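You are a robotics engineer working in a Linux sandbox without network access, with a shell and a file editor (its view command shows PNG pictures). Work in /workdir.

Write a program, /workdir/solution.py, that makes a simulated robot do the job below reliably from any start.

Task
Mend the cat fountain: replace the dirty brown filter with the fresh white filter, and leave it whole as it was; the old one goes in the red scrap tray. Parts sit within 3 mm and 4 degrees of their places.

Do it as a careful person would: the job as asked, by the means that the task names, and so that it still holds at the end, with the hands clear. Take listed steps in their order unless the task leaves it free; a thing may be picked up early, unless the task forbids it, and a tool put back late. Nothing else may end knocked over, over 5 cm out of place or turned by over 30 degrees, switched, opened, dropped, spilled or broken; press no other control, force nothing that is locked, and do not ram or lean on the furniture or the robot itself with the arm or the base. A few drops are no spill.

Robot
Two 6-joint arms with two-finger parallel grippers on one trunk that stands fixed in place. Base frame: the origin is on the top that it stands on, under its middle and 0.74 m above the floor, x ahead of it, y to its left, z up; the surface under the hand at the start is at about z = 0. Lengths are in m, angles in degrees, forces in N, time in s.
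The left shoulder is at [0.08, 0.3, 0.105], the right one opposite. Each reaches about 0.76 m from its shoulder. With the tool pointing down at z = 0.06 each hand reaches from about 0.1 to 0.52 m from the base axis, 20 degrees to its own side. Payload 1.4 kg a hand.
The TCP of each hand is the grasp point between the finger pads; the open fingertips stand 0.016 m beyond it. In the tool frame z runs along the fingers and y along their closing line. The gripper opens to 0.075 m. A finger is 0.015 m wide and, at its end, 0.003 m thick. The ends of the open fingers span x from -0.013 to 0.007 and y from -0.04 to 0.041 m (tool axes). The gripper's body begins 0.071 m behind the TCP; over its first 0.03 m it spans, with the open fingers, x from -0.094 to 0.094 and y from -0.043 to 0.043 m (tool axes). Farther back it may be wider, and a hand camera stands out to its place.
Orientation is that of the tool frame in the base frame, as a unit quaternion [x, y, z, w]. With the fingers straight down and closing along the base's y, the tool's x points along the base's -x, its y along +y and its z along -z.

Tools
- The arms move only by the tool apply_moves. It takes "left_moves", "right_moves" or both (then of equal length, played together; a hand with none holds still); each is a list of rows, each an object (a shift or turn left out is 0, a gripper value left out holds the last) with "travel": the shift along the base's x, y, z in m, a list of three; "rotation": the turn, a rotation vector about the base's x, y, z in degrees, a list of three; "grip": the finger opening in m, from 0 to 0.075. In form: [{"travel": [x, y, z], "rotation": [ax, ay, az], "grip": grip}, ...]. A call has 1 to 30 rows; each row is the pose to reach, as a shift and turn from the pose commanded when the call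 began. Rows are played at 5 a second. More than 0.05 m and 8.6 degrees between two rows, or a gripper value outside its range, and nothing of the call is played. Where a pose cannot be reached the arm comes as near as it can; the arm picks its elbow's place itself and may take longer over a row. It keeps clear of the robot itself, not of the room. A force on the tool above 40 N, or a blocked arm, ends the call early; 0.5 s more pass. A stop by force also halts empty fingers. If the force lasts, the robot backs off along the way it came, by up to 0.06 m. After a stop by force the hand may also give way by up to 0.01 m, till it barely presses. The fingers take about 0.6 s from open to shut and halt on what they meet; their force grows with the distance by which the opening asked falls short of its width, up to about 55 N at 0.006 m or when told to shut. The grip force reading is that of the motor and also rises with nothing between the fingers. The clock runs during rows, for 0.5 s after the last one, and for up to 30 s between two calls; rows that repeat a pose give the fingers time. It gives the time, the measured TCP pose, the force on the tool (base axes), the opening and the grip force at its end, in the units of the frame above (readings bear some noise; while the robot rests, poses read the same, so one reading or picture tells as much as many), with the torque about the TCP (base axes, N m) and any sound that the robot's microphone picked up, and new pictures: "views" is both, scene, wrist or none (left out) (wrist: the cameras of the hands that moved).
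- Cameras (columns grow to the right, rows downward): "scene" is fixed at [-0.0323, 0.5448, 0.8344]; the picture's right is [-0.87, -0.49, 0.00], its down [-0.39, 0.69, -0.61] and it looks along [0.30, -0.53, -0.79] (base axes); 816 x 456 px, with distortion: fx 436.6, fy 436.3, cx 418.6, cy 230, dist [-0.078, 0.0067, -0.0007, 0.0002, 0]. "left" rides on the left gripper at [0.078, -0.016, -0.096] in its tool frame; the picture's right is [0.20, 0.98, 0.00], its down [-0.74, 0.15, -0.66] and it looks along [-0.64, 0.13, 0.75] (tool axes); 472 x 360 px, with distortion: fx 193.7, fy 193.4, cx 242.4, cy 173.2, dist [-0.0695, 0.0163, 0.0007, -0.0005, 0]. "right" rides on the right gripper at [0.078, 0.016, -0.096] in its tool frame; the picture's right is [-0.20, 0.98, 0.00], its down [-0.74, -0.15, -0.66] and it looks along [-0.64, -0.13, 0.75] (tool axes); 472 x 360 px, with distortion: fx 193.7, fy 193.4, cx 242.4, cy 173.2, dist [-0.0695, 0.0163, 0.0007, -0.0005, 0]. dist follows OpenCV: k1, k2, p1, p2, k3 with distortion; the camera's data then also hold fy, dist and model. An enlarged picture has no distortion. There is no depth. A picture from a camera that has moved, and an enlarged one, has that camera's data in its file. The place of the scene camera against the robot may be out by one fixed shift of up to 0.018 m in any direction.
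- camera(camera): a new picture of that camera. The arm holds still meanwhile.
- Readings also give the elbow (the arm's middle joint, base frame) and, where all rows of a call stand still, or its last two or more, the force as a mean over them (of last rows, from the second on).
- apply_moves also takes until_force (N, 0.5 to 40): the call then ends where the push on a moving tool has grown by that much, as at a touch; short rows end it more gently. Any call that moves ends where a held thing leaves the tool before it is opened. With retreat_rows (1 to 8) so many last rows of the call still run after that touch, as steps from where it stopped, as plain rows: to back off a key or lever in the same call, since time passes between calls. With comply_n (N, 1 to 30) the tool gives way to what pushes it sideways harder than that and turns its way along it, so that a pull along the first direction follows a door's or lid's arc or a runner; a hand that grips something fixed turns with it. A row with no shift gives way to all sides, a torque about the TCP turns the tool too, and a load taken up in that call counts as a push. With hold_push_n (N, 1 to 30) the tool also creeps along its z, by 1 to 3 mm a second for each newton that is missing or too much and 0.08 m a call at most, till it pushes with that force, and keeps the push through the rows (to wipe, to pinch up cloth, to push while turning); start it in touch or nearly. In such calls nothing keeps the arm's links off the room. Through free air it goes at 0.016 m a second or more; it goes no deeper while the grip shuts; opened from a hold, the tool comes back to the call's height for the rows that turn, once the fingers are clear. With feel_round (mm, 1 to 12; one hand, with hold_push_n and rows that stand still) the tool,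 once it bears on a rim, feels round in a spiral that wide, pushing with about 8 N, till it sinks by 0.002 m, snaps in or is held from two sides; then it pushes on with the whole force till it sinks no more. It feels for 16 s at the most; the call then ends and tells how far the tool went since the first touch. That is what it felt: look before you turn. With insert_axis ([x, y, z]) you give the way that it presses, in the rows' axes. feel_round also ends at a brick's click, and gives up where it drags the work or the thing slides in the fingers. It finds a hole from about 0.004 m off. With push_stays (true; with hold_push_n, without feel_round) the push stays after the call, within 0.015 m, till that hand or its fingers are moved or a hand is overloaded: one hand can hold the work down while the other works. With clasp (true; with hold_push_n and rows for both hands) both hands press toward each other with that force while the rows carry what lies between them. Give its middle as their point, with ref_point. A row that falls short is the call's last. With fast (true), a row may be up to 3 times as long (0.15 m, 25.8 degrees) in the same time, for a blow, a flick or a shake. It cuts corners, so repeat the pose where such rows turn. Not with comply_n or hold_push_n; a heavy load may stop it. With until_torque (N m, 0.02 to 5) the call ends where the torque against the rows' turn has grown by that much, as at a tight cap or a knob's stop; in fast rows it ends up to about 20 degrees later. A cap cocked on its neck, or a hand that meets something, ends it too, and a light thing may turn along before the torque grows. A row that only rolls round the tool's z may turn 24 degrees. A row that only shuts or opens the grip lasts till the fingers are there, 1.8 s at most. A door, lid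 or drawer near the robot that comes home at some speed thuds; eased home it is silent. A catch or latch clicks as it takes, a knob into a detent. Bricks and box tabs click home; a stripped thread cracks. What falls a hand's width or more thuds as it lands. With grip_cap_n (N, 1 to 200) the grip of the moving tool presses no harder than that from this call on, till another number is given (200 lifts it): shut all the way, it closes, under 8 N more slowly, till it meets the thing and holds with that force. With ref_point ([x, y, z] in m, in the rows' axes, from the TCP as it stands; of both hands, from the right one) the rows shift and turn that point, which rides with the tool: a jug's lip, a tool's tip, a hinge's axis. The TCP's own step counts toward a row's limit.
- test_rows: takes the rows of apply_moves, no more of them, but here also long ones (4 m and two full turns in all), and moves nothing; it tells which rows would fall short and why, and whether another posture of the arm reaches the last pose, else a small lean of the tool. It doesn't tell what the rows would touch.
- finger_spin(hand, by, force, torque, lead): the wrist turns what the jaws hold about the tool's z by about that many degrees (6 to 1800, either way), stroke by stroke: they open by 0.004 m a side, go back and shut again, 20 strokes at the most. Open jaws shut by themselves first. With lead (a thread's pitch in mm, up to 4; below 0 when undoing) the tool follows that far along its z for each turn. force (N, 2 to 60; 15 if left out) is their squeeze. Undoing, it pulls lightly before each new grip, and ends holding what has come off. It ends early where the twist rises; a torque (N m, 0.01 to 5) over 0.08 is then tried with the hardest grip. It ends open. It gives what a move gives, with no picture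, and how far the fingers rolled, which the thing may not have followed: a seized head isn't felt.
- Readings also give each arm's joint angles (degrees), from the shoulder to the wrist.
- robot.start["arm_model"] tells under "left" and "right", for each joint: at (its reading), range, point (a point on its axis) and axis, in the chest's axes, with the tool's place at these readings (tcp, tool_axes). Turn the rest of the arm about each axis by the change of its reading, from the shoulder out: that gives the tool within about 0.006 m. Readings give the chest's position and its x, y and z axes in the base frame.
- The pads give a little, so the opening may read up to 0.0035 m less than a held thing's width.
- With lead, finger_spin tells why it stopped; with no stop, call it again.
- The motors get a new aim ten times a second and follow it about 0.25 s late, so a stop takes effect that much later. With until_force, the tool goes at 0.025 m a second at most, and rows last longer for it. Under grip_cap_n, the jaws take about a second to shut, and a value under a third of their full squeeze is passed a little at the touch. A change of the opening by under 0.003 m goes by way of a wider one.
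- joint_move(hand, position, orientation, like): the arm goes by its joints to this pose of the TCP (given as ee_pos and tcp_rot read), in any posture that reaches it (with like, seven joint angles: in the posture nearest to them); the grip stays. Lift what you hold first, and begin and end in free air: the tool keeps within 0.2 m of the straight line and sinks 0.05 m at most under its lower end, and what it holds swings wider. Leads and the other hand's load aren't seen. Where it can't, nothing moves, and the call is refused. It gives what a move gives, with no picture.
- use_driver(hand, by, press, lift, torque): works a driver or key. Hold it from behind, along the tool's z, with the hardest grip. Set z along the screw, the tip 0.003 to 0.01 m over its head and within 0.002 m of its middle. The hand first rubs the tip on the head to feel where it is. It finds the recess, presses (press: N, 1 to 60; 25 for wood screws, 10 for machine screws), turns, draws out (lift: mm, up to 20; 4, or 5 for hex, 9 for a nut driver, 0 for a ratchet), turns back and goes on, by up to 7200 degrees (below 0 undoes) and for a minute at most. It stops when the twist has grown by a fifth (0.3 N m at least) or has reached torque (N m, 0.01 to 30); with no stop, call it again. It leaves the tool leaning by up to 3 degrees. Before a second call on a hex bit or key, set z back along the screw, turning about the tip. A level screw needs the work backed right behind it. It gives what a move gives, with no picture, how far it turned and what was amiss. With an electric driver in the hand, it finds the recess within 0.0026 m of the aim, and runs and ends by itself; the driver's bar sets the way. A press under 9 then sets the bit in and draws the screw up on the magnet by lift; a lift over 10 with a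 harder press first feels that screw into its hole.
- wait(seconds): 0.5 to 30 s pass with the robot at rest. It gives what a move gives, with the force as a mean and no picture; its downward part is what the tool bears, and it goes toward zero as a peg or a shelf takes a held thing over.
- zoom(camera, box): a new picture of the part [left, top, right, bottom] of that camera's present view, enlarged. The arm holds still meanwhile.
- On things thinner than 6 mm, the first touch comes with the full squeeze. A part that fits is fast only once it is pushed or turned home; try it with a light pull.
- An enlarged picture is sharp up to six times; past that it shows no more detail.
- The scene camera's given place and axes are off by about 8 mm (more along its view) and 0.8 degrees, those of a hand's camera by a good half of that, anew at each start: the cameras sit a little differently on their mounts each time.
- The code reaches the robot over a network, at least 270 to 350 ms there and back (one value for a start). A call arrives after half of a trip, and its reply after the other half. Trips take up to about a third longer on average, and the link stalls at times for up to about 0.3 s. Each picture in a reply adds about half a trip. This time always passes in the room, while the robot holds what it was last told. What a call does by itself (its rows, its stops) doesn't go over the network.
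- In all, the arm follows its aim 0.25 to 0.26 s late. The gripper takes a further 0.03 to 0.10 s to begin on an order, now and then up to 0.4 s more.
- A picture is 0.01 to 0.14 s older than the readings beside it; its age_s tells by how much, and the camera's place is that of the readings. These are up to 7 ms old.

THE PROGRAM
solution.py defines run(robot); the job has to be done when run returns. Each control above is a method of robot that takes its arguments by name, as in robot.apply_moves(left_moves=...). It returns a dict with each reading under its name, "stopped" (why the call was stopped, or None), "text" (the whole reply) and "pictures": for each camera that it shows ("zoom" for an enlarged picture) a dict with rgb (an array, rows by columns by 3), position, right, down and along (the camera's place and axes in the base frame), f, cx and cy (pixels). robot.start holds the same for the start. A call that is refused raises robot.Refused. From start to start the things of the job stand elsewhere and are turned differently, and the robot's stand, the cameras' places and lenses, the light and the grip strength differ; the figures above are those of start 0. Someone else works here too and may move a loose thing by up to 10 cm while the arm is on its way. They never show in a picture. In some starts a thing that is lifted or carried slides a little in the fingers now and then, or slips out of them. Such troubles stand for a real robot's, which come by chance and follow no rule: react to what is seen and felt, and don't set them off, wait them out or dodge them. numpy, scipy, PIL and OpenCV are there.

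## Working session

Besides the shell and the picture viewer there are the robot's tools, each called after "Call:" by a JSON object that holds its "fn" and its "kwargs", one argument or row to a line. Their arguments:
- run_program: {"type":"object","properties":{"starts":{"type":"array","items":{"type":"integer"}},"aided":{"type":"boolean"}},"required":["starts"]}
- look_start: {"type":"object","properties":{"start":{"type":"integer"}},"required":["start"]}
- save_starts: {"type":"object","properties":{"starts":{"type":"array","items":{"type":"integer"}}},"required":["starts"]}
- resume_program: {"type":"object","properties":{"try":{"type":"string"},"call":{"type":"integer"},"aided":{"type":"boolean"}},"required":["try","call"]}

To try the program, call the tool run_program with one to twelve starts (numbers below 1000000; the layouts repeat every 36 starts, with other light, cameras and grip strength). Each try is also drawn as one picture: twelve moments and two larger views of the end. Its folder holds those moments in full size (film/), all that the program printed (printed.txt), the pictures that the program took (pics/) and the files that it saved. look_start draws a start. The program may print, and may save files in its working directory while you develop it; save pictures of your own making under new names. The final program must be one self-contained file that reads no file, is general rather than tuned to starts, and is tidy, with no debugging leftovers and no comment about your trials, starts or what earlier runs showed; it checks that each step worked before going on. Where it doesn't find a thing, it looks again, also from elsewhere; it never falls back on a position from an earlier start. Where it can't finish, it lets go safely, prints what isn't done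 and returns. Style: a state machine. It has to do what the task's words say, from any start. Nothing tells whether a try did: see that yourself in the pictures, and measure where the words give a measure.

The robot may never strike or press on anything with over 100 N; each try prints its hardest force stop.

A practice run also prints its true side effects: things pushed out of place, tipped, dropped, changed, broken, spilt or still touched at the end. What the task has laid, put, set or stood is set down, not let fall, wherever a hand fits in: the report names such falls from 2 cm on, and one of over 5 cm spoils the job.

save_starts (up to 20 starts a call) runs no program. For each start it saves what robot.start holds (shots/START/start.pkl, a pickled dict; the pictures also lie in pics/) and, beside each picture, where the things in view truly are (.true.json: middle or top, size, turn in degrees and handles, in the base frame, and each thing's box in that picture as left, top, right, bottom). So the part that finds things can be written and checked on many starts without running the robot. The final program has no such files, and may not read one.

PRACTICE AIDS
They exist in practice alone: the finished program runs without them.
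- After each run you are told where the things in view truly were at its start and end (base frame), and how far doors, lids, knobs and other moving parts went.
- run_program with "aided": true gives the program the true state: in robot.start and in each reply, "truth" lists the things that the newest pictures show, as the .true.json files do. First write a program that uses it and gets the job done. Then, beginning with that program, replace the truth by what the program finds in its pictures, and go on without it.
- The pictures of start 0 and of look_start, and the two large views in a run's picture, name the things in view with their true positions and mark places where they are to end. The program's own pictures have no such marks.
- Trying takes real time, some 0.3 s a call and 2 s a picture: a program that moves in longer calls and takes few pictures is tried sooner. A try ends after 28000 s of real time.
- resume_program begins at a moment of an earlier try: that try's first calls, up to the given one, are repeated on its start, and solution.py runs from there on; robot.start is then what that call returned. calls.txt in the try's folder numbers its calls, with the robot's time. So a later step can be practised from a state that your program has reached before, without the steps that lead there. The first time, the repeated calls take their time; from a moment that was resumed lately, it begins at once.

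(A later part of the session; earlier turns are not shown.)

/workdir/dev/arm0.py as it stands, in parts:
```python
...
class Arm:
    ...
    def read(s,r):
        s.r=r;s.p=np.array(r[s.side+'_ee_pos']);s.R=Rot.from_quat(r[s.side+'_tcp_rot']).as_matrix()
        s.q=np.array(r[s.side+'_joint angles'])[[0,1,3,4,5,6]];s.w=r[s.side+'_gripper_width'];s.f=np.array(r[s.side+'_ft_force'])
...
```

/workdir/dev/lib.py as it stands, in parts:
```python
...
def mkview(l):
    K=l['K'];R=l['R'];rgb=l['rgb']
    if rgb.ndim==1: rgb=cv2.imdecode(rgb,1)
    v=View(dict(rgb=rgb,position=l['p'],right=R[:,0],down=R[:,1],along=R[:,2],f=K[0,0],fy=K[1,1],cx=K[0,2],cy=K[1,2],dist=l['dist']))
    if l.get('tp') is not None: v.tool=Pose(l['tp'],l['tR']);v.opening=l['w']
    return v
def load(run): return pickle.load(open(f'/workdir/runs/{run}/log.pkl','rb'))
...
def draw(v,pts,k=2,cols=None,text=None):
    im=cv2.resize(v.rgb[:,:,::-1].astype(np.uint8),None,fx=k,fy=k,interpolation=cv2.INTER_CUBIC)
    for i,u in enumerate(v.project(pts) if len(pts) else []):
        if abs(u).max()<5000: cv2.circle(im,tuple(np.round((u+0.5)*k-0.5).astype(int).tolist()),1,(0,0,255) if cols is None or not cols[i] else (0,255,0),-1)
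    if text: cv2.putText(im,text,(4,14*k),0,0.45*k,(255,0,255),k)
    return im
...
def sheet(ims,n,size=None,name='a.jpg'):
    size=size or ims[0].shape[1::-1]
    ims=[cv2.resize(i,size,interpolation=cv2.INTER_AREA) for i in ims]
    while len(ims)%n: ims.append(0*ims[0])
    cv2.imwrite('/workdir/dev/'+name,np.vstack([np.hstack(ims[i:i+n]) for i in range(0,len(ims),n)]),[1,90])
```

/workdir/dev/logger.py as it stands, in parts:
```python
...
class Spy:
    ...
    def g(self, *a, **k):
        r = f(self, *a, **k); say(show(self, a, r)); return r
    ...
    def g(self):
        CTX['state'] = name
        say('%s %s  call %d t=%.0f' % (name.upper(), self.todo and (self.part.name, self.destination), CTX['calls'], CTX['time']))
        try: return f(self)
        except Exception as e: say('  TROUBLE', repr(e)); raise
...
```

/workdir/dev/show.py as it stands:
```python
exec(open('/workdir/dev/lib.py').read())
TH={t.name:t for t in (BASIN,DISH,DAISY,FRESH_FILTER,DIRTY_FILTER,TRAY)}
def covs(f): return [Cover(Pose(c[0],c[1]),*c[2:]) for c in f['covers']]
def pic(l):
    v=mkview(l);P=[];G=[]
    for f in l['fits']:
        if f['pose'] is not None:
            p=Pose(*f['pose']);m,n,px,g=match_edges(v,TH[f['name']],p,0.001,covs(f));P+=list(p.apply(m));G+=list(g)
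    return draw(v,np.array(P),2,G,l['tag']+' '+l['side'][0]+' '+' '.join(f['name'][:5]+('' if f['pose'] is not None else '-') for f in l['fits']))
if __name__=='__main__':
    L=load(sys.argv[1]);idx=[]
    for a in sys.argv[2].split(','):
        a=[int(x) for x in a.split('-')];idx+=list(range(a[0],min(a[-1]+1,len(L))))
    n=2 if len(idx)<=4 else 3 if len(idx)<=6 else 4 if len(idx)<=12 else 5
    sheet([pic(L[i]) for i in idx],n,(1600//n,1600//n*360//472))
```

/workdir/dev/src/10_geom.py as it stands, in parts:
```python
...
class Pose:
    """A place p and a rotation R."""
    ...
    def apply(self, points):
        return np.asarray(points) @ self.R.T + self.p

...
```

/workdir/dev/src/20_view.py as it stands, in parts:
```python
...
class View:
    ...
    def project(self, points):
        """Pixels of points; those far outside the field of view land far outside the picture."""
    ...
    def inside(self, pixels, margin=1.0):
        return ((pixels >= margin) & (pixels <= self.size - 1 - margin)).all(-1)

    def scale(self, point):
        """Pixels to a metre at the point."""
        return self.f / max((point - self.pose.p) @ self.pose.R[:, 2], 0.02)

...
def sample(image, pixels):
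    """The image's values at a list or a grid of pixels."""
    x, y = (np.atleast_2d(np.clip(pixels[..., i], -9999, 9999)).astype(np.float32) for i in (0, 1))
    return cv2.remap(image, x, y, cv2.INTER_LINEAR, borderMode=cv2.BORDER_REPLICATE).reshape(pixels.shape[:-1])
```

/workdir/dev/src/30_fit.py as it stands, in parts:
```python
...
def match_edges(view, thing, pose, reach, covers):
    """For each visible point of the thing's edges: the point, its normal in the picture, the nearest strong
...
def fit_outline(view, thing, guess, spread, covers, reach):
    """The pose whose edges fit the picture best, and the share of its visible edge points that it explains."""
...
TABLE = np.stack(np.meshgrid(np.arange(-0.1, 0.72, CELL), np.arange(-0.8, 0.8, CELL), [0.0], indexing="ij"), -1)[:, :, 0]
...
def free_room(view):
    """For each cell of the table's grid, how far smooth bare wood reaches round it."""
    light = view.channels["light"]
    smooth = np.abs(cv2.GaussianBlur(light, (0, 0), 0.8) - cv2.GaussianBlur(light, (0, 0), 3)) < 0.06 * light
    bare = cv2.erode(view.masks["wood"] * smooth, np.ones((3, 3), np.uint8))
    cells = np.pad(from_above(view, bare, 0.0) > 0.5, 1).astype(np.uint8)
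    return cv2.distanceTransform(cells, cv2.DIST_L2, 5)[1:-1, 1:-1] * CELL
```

Call:
{"fn": "run_program", "kwargs": {
  "starts": [1,4,8,31],
  "aided": true
}}

```text
start 1: the program ran to its end; ended at 526 s after 300 calls; force stops 0; side effects: none; picture: runs/011_start1/film.png
truly, at the start (base frame, m): fountain basin middle [0.306, -0.006, 0.063], turned -64.0 degrees; fresh white filter middle [0.26, -0.307, 0.013], turned 177.0 degrees; blue fountain dish middle [0.306, -0.006, 0.095], turned -64.0 degrees; daisy spout middle [0.306, -0.006, 0.13], turned -64.0 degrees; scrap tray top [0.326, 0.287, 0.004], turned -93.0 degrees; red scrap tray middle [0.326, 0.287, 0.013], turned -93.0 degrees; leaflet middle [0.634, 0.024, 0.133], turned -90.0 degrees; can of pet food middle [0.65, 0.58, 0.055], turned -82.0 degrees
truly, at the end (base frame, m): fountain basin middle [0.306, -0.006, 0.063], turned -65.0 degrees; blue fountain dish middle [0.305, -0.007, 0.095], turned -64.0 degrees; daisy spout middle [0.306, -0.006, 0.13], turned -65.0 degrees; dirty brown filter middle [0.327, 0.29, 0.017], turned -14.0 degrees; scrap tray top [0.326, 0.287, 0.004], turned -93.0 degrees; red scrap tray middle [0.326, 0.287, 0.013], turned -93.0 degrees
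The fountain is whole, with the fresh filter in it; the dirty one lies in the tray.

start 4: the program ran to its end; ended at 435 s after 272 calls; force stops 0; side effects: filter new is still touched; picture: runs/011_start4/film.png
truly, at the start (base frame, m): fountain basin middle [0.229, -0.016, 0.063], turned -136.0 degrees; fresh white filter middle [0.261, -0.299, 0.013], turned 50.0 degrees; blue fountain dish middle [0.229, -0.016, 0.095], turned -136.0 degrees; daisy spout middle [0.229, -0.016, 0.13], turned -136.0 degrees; scrap tray top [0.261, 0.296, 0.004], turned -115.0 degrees; red scrap tray middle [0.261, 0.296, 0.013], turned -115.0 degrees; leaflet middle [0.523, -0.132, 0.133], turned -86.0 degrees; can of pet food middle [0.65, 0.58, 0.055], turned -82.0 degrees
truly, at the end (base frame, m): fountain basin middle [0.229, -0.016, 0.063], turned -136.0 degrees; fresh white filter middle [0.229, -0.017, 0.14], turned 102.0 degrees; blue fountain dish middle [0.216, -0.552, 0.015], turned 103.0 degrees; daisy spout middle [0.346, -0.407, 0.018], turned 141.0 degrees; dirty brown filter middle [0.261, 0.3, 0.017], turned -73.0 degrees; scrap tray top [0.261, 0.296, 0.004], turned -115.0 degrees; leaflet middle [0.523, -0.132, 0.133], turned -86.0 degrees; red scrap tray middle [0.261, 0.296, 0.013], turned -115.0 degrees
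THREAD: the fresh filter and the basin aren't both in sight
THREAD: the fresh filter and the basin aren't both in sight
THREAD: the fresh filter and the basin aren't both in sight
THREAD: the fresh filter and the basin aren't both in sight
THREAD: the fresh filter and the basin aren't both in sight
THREAD: the fresh filter and the basin aren't both in sight
THREAD: the fresh filter and the basin aren't both in sight
THREAD: the fresh filter and the basin aren't both in sight
Not done: fresh filter onto the pipe; dish onto the pipe; daisy onto the pipe

start 8: the program ran to its end; ended at 659 s after 392 calls; force stops 0; side effects: none; picture: runs/011_start8/film.png
truly, at the start (base frame, m): fountain basin middle [0.219, -0.166, 0.063], turned -100.0 degrees; fresh white filter middle [0.245, -0.423, 0.013], turned 38.0 degrees; blue fountain dish middle [0.219, -0.166, 0.095], turned -100.0 degrees; daisy spout middle [0.219, -0.166, 0.13], turned -100.0 degrees; scrap tray top [0.18, 0.071, 0.004], turned -105.0 degrees; leaflet middle [0.582, -0.255, 0.133], turned -96.0 degrees; can of pet food middle [0.65, 0.38, 0.055], turned -82.0 degrees; red scrap tray middle [0.18, 0.071, 0.013], turned -105.0 degrees
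truly, at the end (base frame, m): fountain basin middle [0.219, -0.166, 0.063], turned -100.0 degrees; fresh white filter middle [0.245, -0.423, 0.013], turned 38.0 degrees; blue fountain dish middle [0.275, -0.668, 0.015], turned 164.0 degrees; daisy spout middle [0.153, -0.525, 0.018], turned 156.0 degrees; dirty brown filter middle [0.181, 0.074, 0.017], turned -68.0 degrees; scrap tray top [0.18, 0.071, 0.004], turned -105.0 degrees; red scrap tray middle [0.18, 0.071, 0.013], turned -105.0 degrees; leaflet middle [0.582, -0.255, 0.133], turned -96.0 degrees
PLAN: neither arm can take the dish aside
SET_DOWN: something is in the way of the dish
SET_DOWN: something is in the way of the dish
GRASP: the fresh filter has moved
GRASP: the fresh filter has moved
GRASP: the fresh filter has moved
GRASP: the fresh filter has moved
GRASP: the fresh filter has moved
GRASP: the fresh filter has moved
GRASP: the fresh filter has moved
GRASP: the fresh filter has moved
Not done: fresh filter onto the pipe; dish onto the pipe; daisy onto the pipe

start 31: the program ran to its end; ended at 200 s after 88 calls; force stops 0; side effects: none; picture: runs/011_start31/film.png
truly, at the start (base frame, m): fountain basin middle [0.374, 0.211, 0.063], turned -120.0 degrees; fresh white filter middle [0.208, 0.078, 0.013], turned -139.0 degrees; blue fountain dish middle [0.374, 0.211, 0.095], turned -120.0 degrees; daisy spout middle [0.374, 0.211, 0.13], turned -120.0 degrees; scrap tray top [0.518, 0.462, 0.004], turned -158.0 degrees; red scrap tray middle [0.518, 0.462, 0.013], turned -158.0 degrees; leaflet middle [0.677, 0.094, 0.133], turned -148.0 degrees
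truly, at the end (base frame, m): fountain basin middle [0.374, 0.211, 0.063], turned -120.0 degrees; fresh white filter middle [0.208, 0.078, 0.013], turned -139.0 degrees; blue fountain dish middle [0.374, 0.211, 0.095], turned -120.0 degrees; daisy spout middle [0.374, 0.211, 0.13], turned -120.0 degrees; scrap tray top [0.518, 0.462, 0.004], turned -158.0 degrees; red scrap tray middle [0.518, 0.462, 0.013], turned -158.0 degrees
WAKE: the right camera doesn't show the fingertips
WAKE: the right camera doesn't show the fingertips
WAKE: the right camera doesn't show the fingertips
WAKE: the right camera doesn't show the fingertips
WAKE: the right camera doesn't show the fingertips
WAKE: the right camera doesn't show the fingertips
WAKE: the right camera doesn't show the fingertips
WAKE: the right camera doesn't show the fingertips
Not done: daisy aside; dish aside; dirty filter into the tray; fresh filter onto the pipe; dish onto the pipe; daisy onto the pipe
```

```bash
cd /workdir; awk '/^PLAN \(.dish., .onto/{f=1} f' runs/011_start1/log.txt | cut -c1-170 | grep -v '^PLAN\|^APPR\|^LIFT'; echo; grep -m1 -A6 '^THREAD' runs/011_start4/log.txt | cut -c1-170;  echo; grep -n -B7 -m3 TROUBLE runs/011_start8/log.txt | cut -c1-170; grep -B6 -m1 'filter has moved' runs/011_start8/log.txt | cut -c1-170; grep 'cal ' runs/011_start8/log.txt
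```

```text
   plan right ('lean 15', '[304.5   1.5  80. ] tilt 0.0 yaw -3.0', 'r 0.31 0.39')
   #61 r dish: [ 278.6 -521.4   -1. ] tilt 1.6 yaw -99.2 d=[-0.7 -0.8 -0.3]  [true [270, -527] z 0 tilt 0 yaw -160.0]
   plan right ('lean 15', '[304.5   1.5  80. ] tilt 0.0 yaw -3.0', 'r 0.31 0.39')
GRASP ('dish', 'onto the pipe')  call 207 t=367
   lower: off [-0.6  0.8  1.2]
   #62 r dish: [ 280.2 -519.6   -0.6] tilt 1.4 yaw -98.9 d=[1.6 1.8 0.4]  [true [270, -527] z 0 tilt 0 yaw -160.0]
   lower: off [ 2.5 -2.4  3.4]
   #63 r dish: [ 280.5 -519.3   -1.1] tilt 1.4 yaw -98.9 d=[ 0.3  0.4 -0.5]  [true [270, -527] z 0 tilt 0 yaw -160.0]
   #64 r dish: [ 279.7 -519.6   -0.9] tilt 1.6 yaw -98.9 d=[-0.8 -0.4  0.2]  [true [270, -527] z 0 tilt 0 yaw -160.0]
   grip 0.0000 -> 0.0389
   #65 r dish: [ 277.5 -516.6  135.3] tilt 2.1 yaw -98.8 d=[-0.4  0.5 -0.2]  [true [267, -524] z 135 tilt 1 yaw -160.0]
CARRY ('dish', 'onto the pipe')  call 228 t=401
   #66 l basin: [308.4   0.9   0.1] tilt 0.2 yaw -9.6 d=[ 4.  -0.6  0.1]  [true [306, -6] z 0 tilt 0 yaw -65.0]
   #67 r dish: [307.7   0.3 139.1] tilt 0.3 yaw -3.1 d=[-0.2 -0.6 -0.1]  [true [310, -7] z 139 tilt 0 yaw -65.0]
THREAD ('dish', 'onto the pipe')  call 233 t=416
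   #68 l dish: [311.5  -0.8 138.6] tilt 0.2 yaw -3.2 d=[ 3.8 -1.1 -0.4]  [true [310, -7] z 139 tilt 0 yaw -65.0]
   #68 l basin: [308.2   0.6   0. ] tilt 0.2 yaw -9.6 d=[-0.2 -0.2  0. ]  [true [306, -6] z 0 tilt 0 yaw -65.0]
  => [  3.6  -1.1 138.6] tilt 0.0 yaw -3.2
   #69 l dish: [310.3   2.4 125.8] tilt 0.1 yaw -3.3 d=[ 3.7 -0.7 -0.8]  [true [309, -4] z 125 tilt 0 yaw -65.0]
   #69 l basin: [308.2   0.8  -0. ] tilt 0.2 yaw -9.6 d=[ 0.   0.2 -0. ]  [true [306, -6] z 0 tilt 0 yaw -65.0]
  => [  2.5   1.9 125.8] tilt 0.3 yaw -3.3
   #70 l dish: [307.7   0.8 124.4] tilt 0.1 yaw -3.0 d=[ 3.6 -1.2 -1.3]  [true [306, -6] z 124 tilt 0 yaw -65.0]
   #70 l basin: [308.3   0.7   0. ] tilt 0.2 yaw -9.5 d=[ 0.1 -0.1  0. ]  [true [306, -6] z 0 tilt 0 yaw -65.0]
  => [ -0.2   0.4 124.4] tilt 0.2 yaw -3.0
   lower: off [ 0.1 -0.1 -0.3]
   #71 l dish: [307.4   1.  111.5] tilt 0.2 yaw -3.0 d=[ 3.1 -0.5 -0.5]  [true [306, -6] z 111 tilt 0 yaw -65.0]
   #71 l basin: [308.4   0.5   0. ] tilt 0.2 yaw -10.8 d=[ 0.  -0.2  0. ]  [true [306, -6] z 0 tilt 0 yaw -65.0]
  => [ -0.6   0.7 111.4] tilt 0.1 yaw -3.0
   lower: off [-1.7 -0.7  4.9]
RELEASE ('dish', 'onto the pipe')  call 244 t=431
   grip 0.0666 -> 0.0668
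CHECK ('dish', 'onto the pipe')  call 248 t=442
   #72 r dish: [303.7   0.7  80.6] tilt 0.0 yaw -2.9 d=[ 0.7 -0.  -0.9]  [true [305, -7] z 80 tilt 0 yaw -64.0]
   plan left ('lean 15', '[303.7   0.7 112. ] tilt 0.0 yaw -18.1', 'r 0.29 0.39')
   #73 l daisy: [267.4 500.4  -0.6] tilt 0.9 yaw 76.9 d=[-0.8  2.3 -0.4]  [true [287, 490] z 0 tilt 0 yaw 30.0]
   plan left ('lean 15', '[303.7   0.7 112. ] tilt 0.0 yaw -18.1', 'r 0.29 0.39')
GRASP ('daisy', 'onto the pipe')  call 254 t=451
   lower: off [1.3 1.  1.9]
   #74 l daisy: [268.  497.5  -1.1] tilt 0.8 yaw 76.4 d=[ 0.6 -2.9 -0.6]  [true [287, 490] z 0 tilt 0 yaw 30.0]
   lower: off [0.9 0.8 0.6]
   #75 l daisy: [268.  496.9  -1. ] tilt 0.7 yaw 76.4 d=[ 0.  -0.6  0.1]  [true [287, 490] z 0 tilt 0 yaw 30.0]
   grip 0.0000 -> 0.0276
   #76 l daisy: [265.1 494.1 137.3] tilt 1.4 yaw 76.7 d=[-1.2  0.2  0.1]  [true [283, 487] z 138 tilt 1 yaw 31.0]
CARRY ('daisy', 'onto the pipe')  call 272 t=482
   #77 l daisy: [265.8  46.8 140.9] tilt 0.2 yaw -17.6 d=[-0.3  0.1 -0.6]  [true [268, 42] z 142 tilt 0 yaw -64.0]
   #78 l dish: [304.   -1.   79.5] tilt 0.1 yaw -3.2 d=[ 0.3 -1.7 -1. ]  [true [305, -7] z 80 tilt 0 yaw -64.0]
   #79 l daisy: [304.1  -0.4 140.3] tilt 0.1 yaw -18.1 d=[-0.3 -0.3 -0. ]  [true [305, -6] z 141 tilt 0 yaw -64.0]
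THREAD ('daisy', 'onto the pipe')  call 277 t=493
   #80 l daisy: [303.9  -0.5 140.3] tilt 0.2 yaw -18.0 d=[-0.2 -0.1 -0. ]  [true [305, -6] z 141 tilt 0 yaw -64.0]
   #80 l dish: [304.3  -1.3  80.1] tilt 0.2 yaw -3.2 d=[ 0.3 -0.3  0.6]  [true [305, -7] z 80 tilt 0 yaw -64.0]
  => [ -0.5   0.6 140.2] tilt 0.4 yaw -18.0
   #81 l daisy: [306.5  -1.5 128.1] tilt 0.2 yaw -17.9 d=[ 0.  -0.7 -0.1]  [true [305, -9] z 128 tilt 0 yaw -65.0]
   #81 l dish: [306.4   0.1  80.7] tilt 0.3 yaw -2.8 d=[2.1 1.4 0.6]  [true [305, -7] z 80 tilt 0 yaw -64.0]
  => [  0.1  -1.8 127.3] tilt 0.3 yaw -17.9
   #82 l daisy: [305.9   0.4 127. ] tilt 0.3 yaw -18.0 d=[-0.3  0.1 -0. ]  [true [305, -7] z 127 tilt 0 yaw -65.0]
   #82 l dish: [306.3   0.5  80.9] tilt 0.3 yaw -2.8 d=[-0.1  0.4  0.2]  [true [305, -7] z 80 tilt 0 yaw -64.0]
  => [ -0.4  -0.4 126.1] tilt 0.1 yaw -18.0
   lower: off [1.3 0.8 0.9]
   #83 l daisy: [307.6   1.5 117.5] tilt 0.4 yaw -17.7 d=[-0.3 -0.2 -0.2]  [true [306, -6] z 117 tilt 0 yaw -65.0]
   #83 l dish: [306.7   1.1  80.6] tilt 0.2 yaw -2.7 d=[ 0.4  0.6 -0.3]  [true [305, -7] z 80 tilt 0 yaw -64.0]
  => [  0.9   0.2 117. ] tilt 0.2 yaw -17.7
   !! apply_moves None | heard: snap | snap
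   lower: off [-0.1  0.7  3.7]
PRESS ('daisy', 'onto the pipe')  call 285 t=503
   force [[0.4, -2.8, 3.4]] [[0.3031, -0.0132, 0.1525]]
   #84 l daisy: [307.7   1.2 112.2] tilt 1.0 yaw -18.0 d=[-0.3 -0.2  0.1]  [true [306, -6] z 112 tilt 1 yaw -65.0]
   #84 l dish: [306.5   0.7  80.4] tilt 0.2 yaw -2.8 d=[-0.2 -0.4 -0.2]  [true [305, -7] z 80 tilt 0 yaw -64.0]
  => [  1.1   0.4 111.8] tilt 0.8 yaw -18.0
   force [[0.4, -1.7, 5.1]] [[0.3028, -0.013, 0.1524]]
   #85 l daisy: [307.3   1.  111.6] tilt 0.8 yaw -18.0 d=[-1.2  0.4 -0.1]  [true [306, -6] z 112 tilt 0 yaw -65.0]
   #85 l dish: [306.    0.6  79.8] tilt 0.2 yaw -2.8 d=[-0.5 -0.1 -0.5]  [true [305, -7] z 80 tilt 0 yaw -64.0]
  => [  1.2   0.3 111.8] tilt 0.7 yaw -18.0
   force [[-0.6, 0.4, 8.2]] [[0.3021, -0.0128, 0.1526]]
   #86 l daisy: [307.6   0.8 111.1] tilt 0.6 yaw -18.1 d=[-1.   1.  -0.5]  [true [306, -6] z 112 tilt 0 yaw -65.0]
   #86 l dish: [306.3   0.5  79.3] tilt 0.1 yaw -2.8 d=[ 0.2 -0.1 -0.5]  [true [305, -7] z 80 tilt 0 yaw -64.0]
  => [  1.3   0.2 111.8] tilt 0.5 yaw -18.1
   force [[-1.4, 0.4, 11.9]] [[0.3017, -0.0125, 0.1524]]
   #87 l daisy: [307.8   0.5 110.8] tilt 1.3 yaw -17.9 d=[-1.8  2.1 -0.2]  [true [306, -6] z 112 tilt 0 yaw -65.0]
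   #87 l dish: [306.    0.5  78.9] tilt 0.1 yaw -2.8 d=[-0.3 -0.1 -0.4]  [true [305, -7] z 80 tilt 0 yaw -64.0]
  => [  1.8  -0.  111.9] tilt 1.3 yaw -17.9
RELEASE ('daisy', 'onto the pipe')  call 293 t=514
   grip 0.0555 -> 0.0556
CHECK ('daisy', 'onto the pipe')  call 296 t=520
   #88 l daisy: [308.2   1.1 111.5] tilt 0.6 yaw -18.0 d=[-1.6  2.4 -0.6]  [true [306, -6] z 112 tilt 0 yaw -65.0]
INSPECT []  call 297 t=520
   #89 l tray: [315.6 297.4  -1.6] tilt 0.2 yaw 88.2 d=[ 0.   0.1 -1.6]  [true [326, 287] z 0 tilt 0 yaw -93.0]
   #90 l dirty filter: [316.6 299.6   3.3] tilt 0.4 yaw 48.3 d=[1.  2.  0.2]  [true [327, 290] z 4 tilt 0 yaw -14.0]
END call 300 t=524 pictures 91

THREAD ('fresh filter', 'onto the pipe')  call 193 t=324
   #62 l fresh filter: [233.5 -21.2 139.6] tilt 0.4 yaw 43.5 d=[ 4.9 -0.4  0.8]  [true [233, -17] z 139 tilt 0 yaw 104.0]
   #62 l basin: [229.4 -21.9   0. ] tilt 0.1 yaw 5.7 d=[ 0.2 -0.4  0. ]  [true [229, -16] z 0 tilt 0 yaw -136.0]
  => [  4.3   0.6 139.5] tilt 0.4 yaw 43.5
   #63 l fresh filter: [230.4 -18.2 131.5] tilt 0.4 yaw 40.4 d=[ 5.   0.5 -0. ]  [true [230, -14] z 130 tilt 1 yaw 101.0]
   #63 l basin: None guess [229.4 -21.9   0. ]  [true [229, -16] z 0 tilt 0 yaw -136.0]
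  TROUBLE Trouble("the fresh filter and the basin aren't both in sight")

44-   #35 r daisy: [ 165.6 -530.1   52.7] tilt 0.4 yaw -114.0 d=[ 0.5 -0.  -0.5]  [true [152, -529] z 48 tilt 2 yaw 156.0]
45-   lower: off [ 0.2 -0.5  8.2]
46-RELEASE ('daisy', 'aside')  call 85 t=161
47-   grip 0.0555 -> 0.0559
48-CHECK ('daisy', 'aside')  call 88 t=166
49-   #36 r daisy: [ 163.9 -528.7    3.9] tilt 2.2 yaw -113.2 d=[-0.6 -0.3  0.5]  [true [153, -525] z 0 tilt 0 yaw 156.0]
50-PLAN ('dish', 'aside')  call 89 t=166
51:  TROUBLE Trouble('neither arm can take the dish aside')
--
68-LIFT ('dish', 'aside')  call 135 t=247
69-   #49 r dish: [ 228.2 -167.2  134.4] tilt 1.3 yaw 1.1 d=[ 0.1 -1.3  0.5]  [true [218, -168] z 131 tilt 1 yaw -99.0]
70-CARRY ('dish', 'aside')  call 137 t=250
71-   #50 r dish: [ 285.9 -664.6  138.5] tilt 0.2 yaw -95.6 d=[ 0.3  0.5 -0.4]  [true [271, -666] z 127 tilt 2 yaw 164.0]
72-SET_DOWN ('dish', 'aside')  call 139 t=257
73-   #51 r dish: [ 289.9 -664.6   47.5] tilt 0.4 yaw -95.8 d=[ 0.5 -0.5 -0.3]  [true [274, -665] z 36 tilt 3 yaw 164.0]
74-   lower: off [ 0.9 -1.9 17.4]
75:  TROUBLE Trouble('something is in the way of the dish')
76-LIFT ('dish', 'aside')  call 147 t=271
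77-   #52 r dish: [ 289.4 -663.6  144.1] tilt 1.3 yaw -95.4 d=[-0.   1.  -0.3]  [true [274, -665] z 133 tilt 2 yaw 164.0]
78-CARRY ('dish', 'aside')  call 149 t=276
79-   #53 r dish: [ 289.4 -663.7  144.1] tilt 1.3 yaw -95.4 d=[ 0.  -0.1  0. ]  [true [274, -665] z 133 tilt 2 yaw 164.0]
80-SET_DOWN ('dish', 'aside')  call 150 t=276
81-   #54 r dish: [ 288.4 -665.1   49. ] tilt 0.2 yaw -95.4 d=[ 0.5  0.2 -0.1]  [true [274, -665] z 37 tilt 2 yaw 164.0]
82-   lower: off [ 0.4 -1.  19. ]
83:  TROUBLE Trouble('something is in the way of the dish')
   lower: off [ 1.8 -0.8  1.2]
   #72 r fresh filter: None guess [ 256.9 -427.8    0.9]  [true [245, -423] z 0 tilt 0 yaw 38.0]
   #72 r fresh filter~: [ 258.1 -426.5    0.4] tilt 2.1 yaw -18.6 d=[ 1.2  1.3 -0.5]  [true [245, -423] z 0 tilt 0 yaw 38.0]
   lower: off [ 1.  -1.5  1.1]
   #73 r fresh filter: None guess [ 258.1 -426.5    0.4]  [true [245, -423] z 0 tilt 0 yaw 38.0]
   #73 r fresh filter~: None guess [ 258.1 -426.5    0.4]  [true [245, -423] z 0 tilt 0 yaw 38.0]
  TROUBLE Trouble('the fresh filter has moved')
   cal right [ 0.  -0.4  0.7 -2.8  1.  -0.5  4.5 -1.  -2.4  0.  -0.  -0. ] worst 0.9
   cal right [-0.  -0.5  0.6 -2.9  1.   0.4  4.5 -0.9 -2.3  0.1 -0.  -0.2] worst 1.9
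   cal right [-0.1 -0.6  0.6 -2.8  0.8  0.8  4.5 -0.8 -2.4  0.2 -0.1 -0.3] worst 4.0
   cal left [ 0.3  0.7 -0.3 -0.8  2.8 -0.3  2.2  2.5 -2.1 -0.1  0.   0. ] worst 4.0
   cal left [ 0.1  1.2 -1.  -0.5  2.7 -0.7  2.2  2.5 -2.1 -0.1  0.   0. ] worst 4.0
   cal left [ 0.1  1.  -0.4 -0.8  2.7 -0.6  2.2  2.5 -2.1 -0.1  0.1  0. ] worst 4.0
   cal left [-0.   0.6  0.2 -1.2  2.4 -0.9  2.1  2.5 -2.1 -0.2  0.2  0.1] worst 4.1
```

```bash
cd /workdir/dev; cat > t4.py <<'E'
__name__='x';exec(open('/workdir/dev/show.py').read())
def refit(run,i,k=0):
    l=load(run)[i];v=mkview(l);f=l['fits'][k];th=TH[f['name']];g=Pose(*f['guess'])
    sp=np.array([0.01, 0.01, 0.005, 0.04, 0.04, 0.2]) if th.grip else np.array([0.03, 0.03, 0.002, 0.007, 0.007, 0.3])
    p,s=fit_outline(v,th,g,sp,covs(f),0.007);print(run,i,s,(p.p-g.p)*1e3,p.tilt)
    m,n,px,good=match_edges(v,th,p,0.001,covs(f));d=((v.project(p.apply(m))-px)*n).sum(1)/v.scale(p.p)
    im=draw(v,[],2)
    for u,gd,e in zip(v.project(p.apply(m)),good,d): cv2.circle(im,tuple(np.round(u*2+.5).astype(int).tolist()),3,(0,0,255) if not gd else (0,255,0) if abs(e)<max(5e-4,.8/v.scale(p.p)) else (255,0,255),-1)
    return im
if sys.argv[1:]==[]:
    L=load('011_start31')
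    sheet([refit('011_start4',62,1),refit('011_start4',63,1),refit('011_start8',73)]+[pic(L[i]) for i in (1,2,3)],3,(640,488))
E
python3 t4.py
```

```text
011_start4 62 0.9009009009009009 [ 0.2 -0.4  0. ] 0.10746838929216625
011_start4 63 0.018518518518518517 [-0.2  0.3  0.4] 0.1252388603830959
011_start8 73 0.5675675675675675 [ 0.7 -0.6  0.1] 1.881607023760118
```

View /workdir/dev/a.jpg

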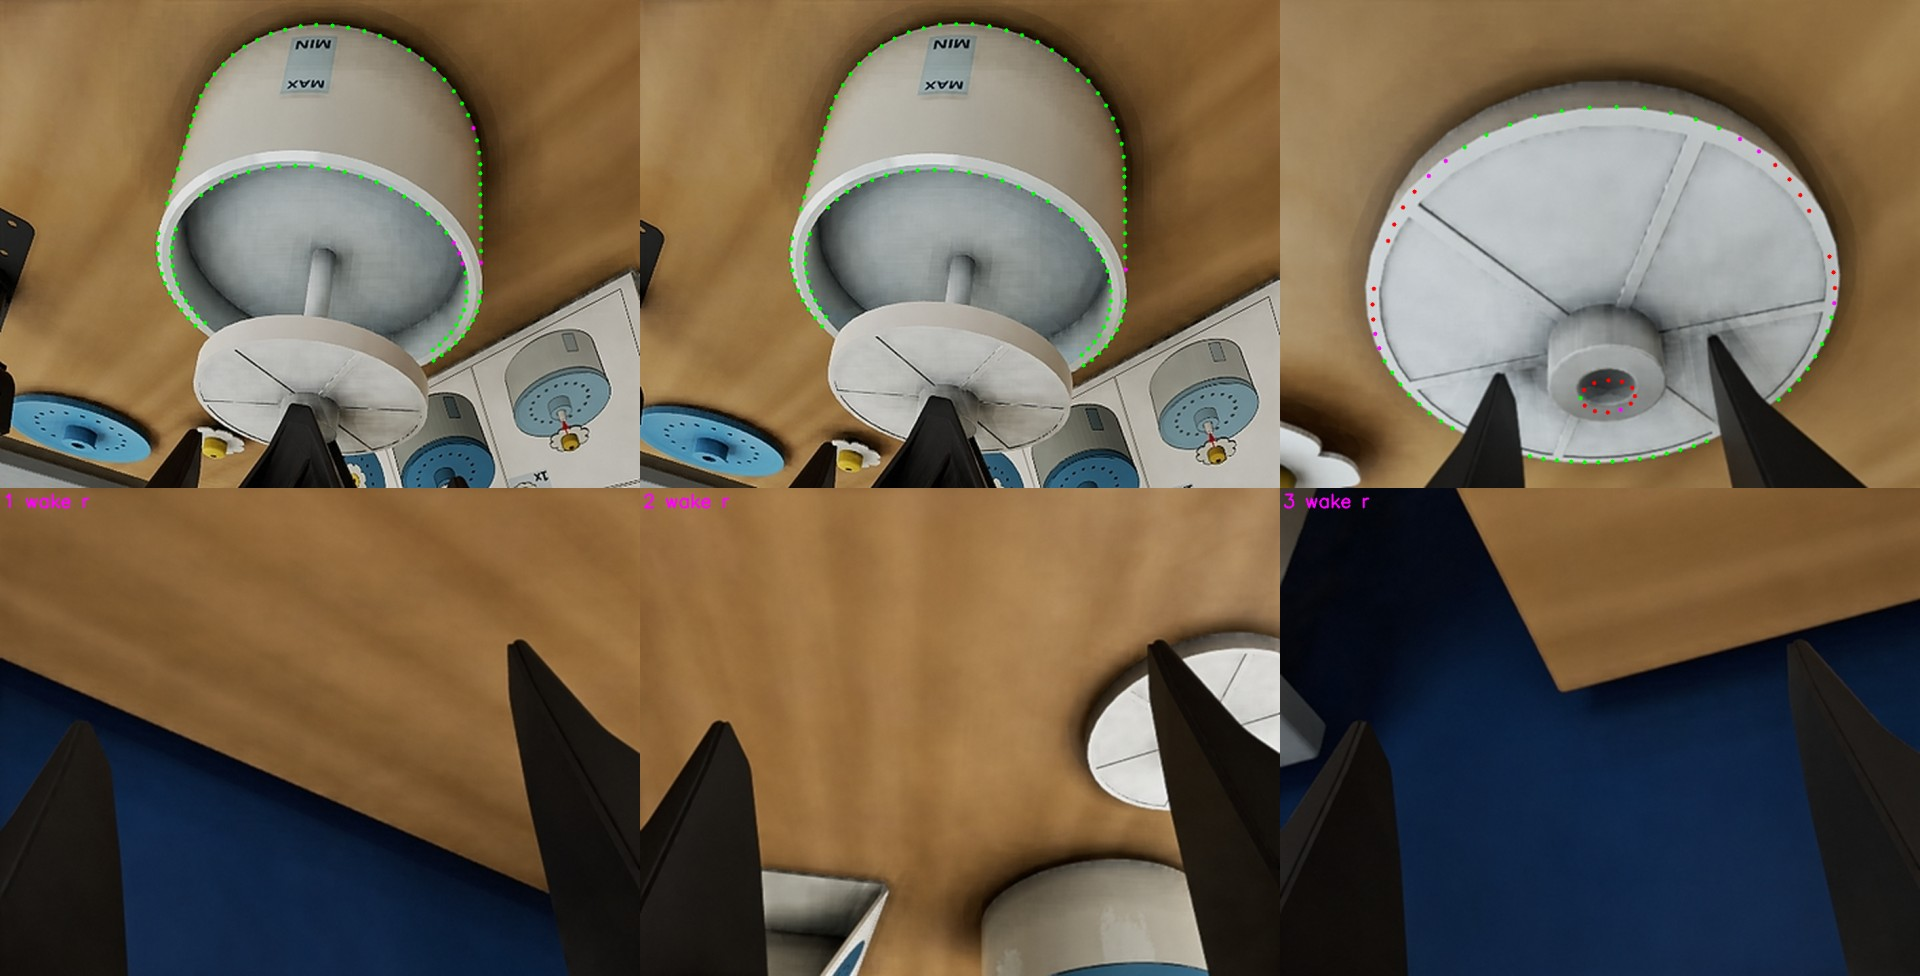

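```bash
cd /workdir/dev; cat > t5.py <<'E'
__name__='x';exec(open('/workdir/dev/show.py').read())
run=sys.argv[1];L=load(run);ims=[]
for i in map(int,sys.argv[2].split(',')):
    v=mkview(L[i]);r=free_room(v)
    top=sample(v.rgb,v.project(TABLE))*v.inside(v.project(TABLE))[...,None]
    top=np.ascontiguousarray(top[:,:,::-1]).astype(np.uint8)
    top[r==0]//=2
    top[r>0.061,1]=255;top[r>0.116,0]=255
    top=cv2.resize(top[::-1,::-1].copy(),None,fx=1.5,fy=1.5)
    ims+=[cv2.resize(pic(L[i]),(400,308)),top[:308]]
    print(i,r.max())
rows=[np.hstack(ims[i:i+4]) for i in range(0,len(ims),4)]
cv2.imwrite('a.jpg',np.vstack(rows))
E
python3 - <<'E'
import pickle
L=pickle.load(open('/workdir/runs/011_start8/log.pkl','rb'))
print([(l['tag'],l['side']) for l in L if 'plan' in l['tag']])
E
python3 t5.py 011_start8 37,38,39,40,43,44
```

```text
[('26 plan', 'right'), ('27 plan', 'right'), ('37 plan', 'right'), ('38 plan', 'right'), ('39 plan', 'left'), ('40 plan', 'left'), ('42 plan', 'right'), ('43 plan', 'right')]Traceback (most recent call last):
  File "/workdir/dev/t5.py", line 5, in <module>
    top=sample(v.rgb,v.project(TABLE))*v.inside(v.project(TABLE))[...,None]
        ~~~~~~^^^^^^^^^^^^^^^^^^^^^^^^
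  File "/workdir/dev/src/20_view.py", line 99, in sample
    return cv2.remap(image, x, y, cv2.INTER_LINEAR, borderMode=cv2.BORDER_REPLICATE).reshape(pixels.shape[:-1])
           ~~~~~~~~~~~~~~~~~~~~~~~~~~~~~~~~~~~~~~~~~~~~~~~~~~~~~~~~~~~~~~~~~~~~~~~~~~~~~~~~~^^^^^^^^^^^^^^^^^^^
ValueError: cannot reshape array of size 246000 into shape (205,400)
```

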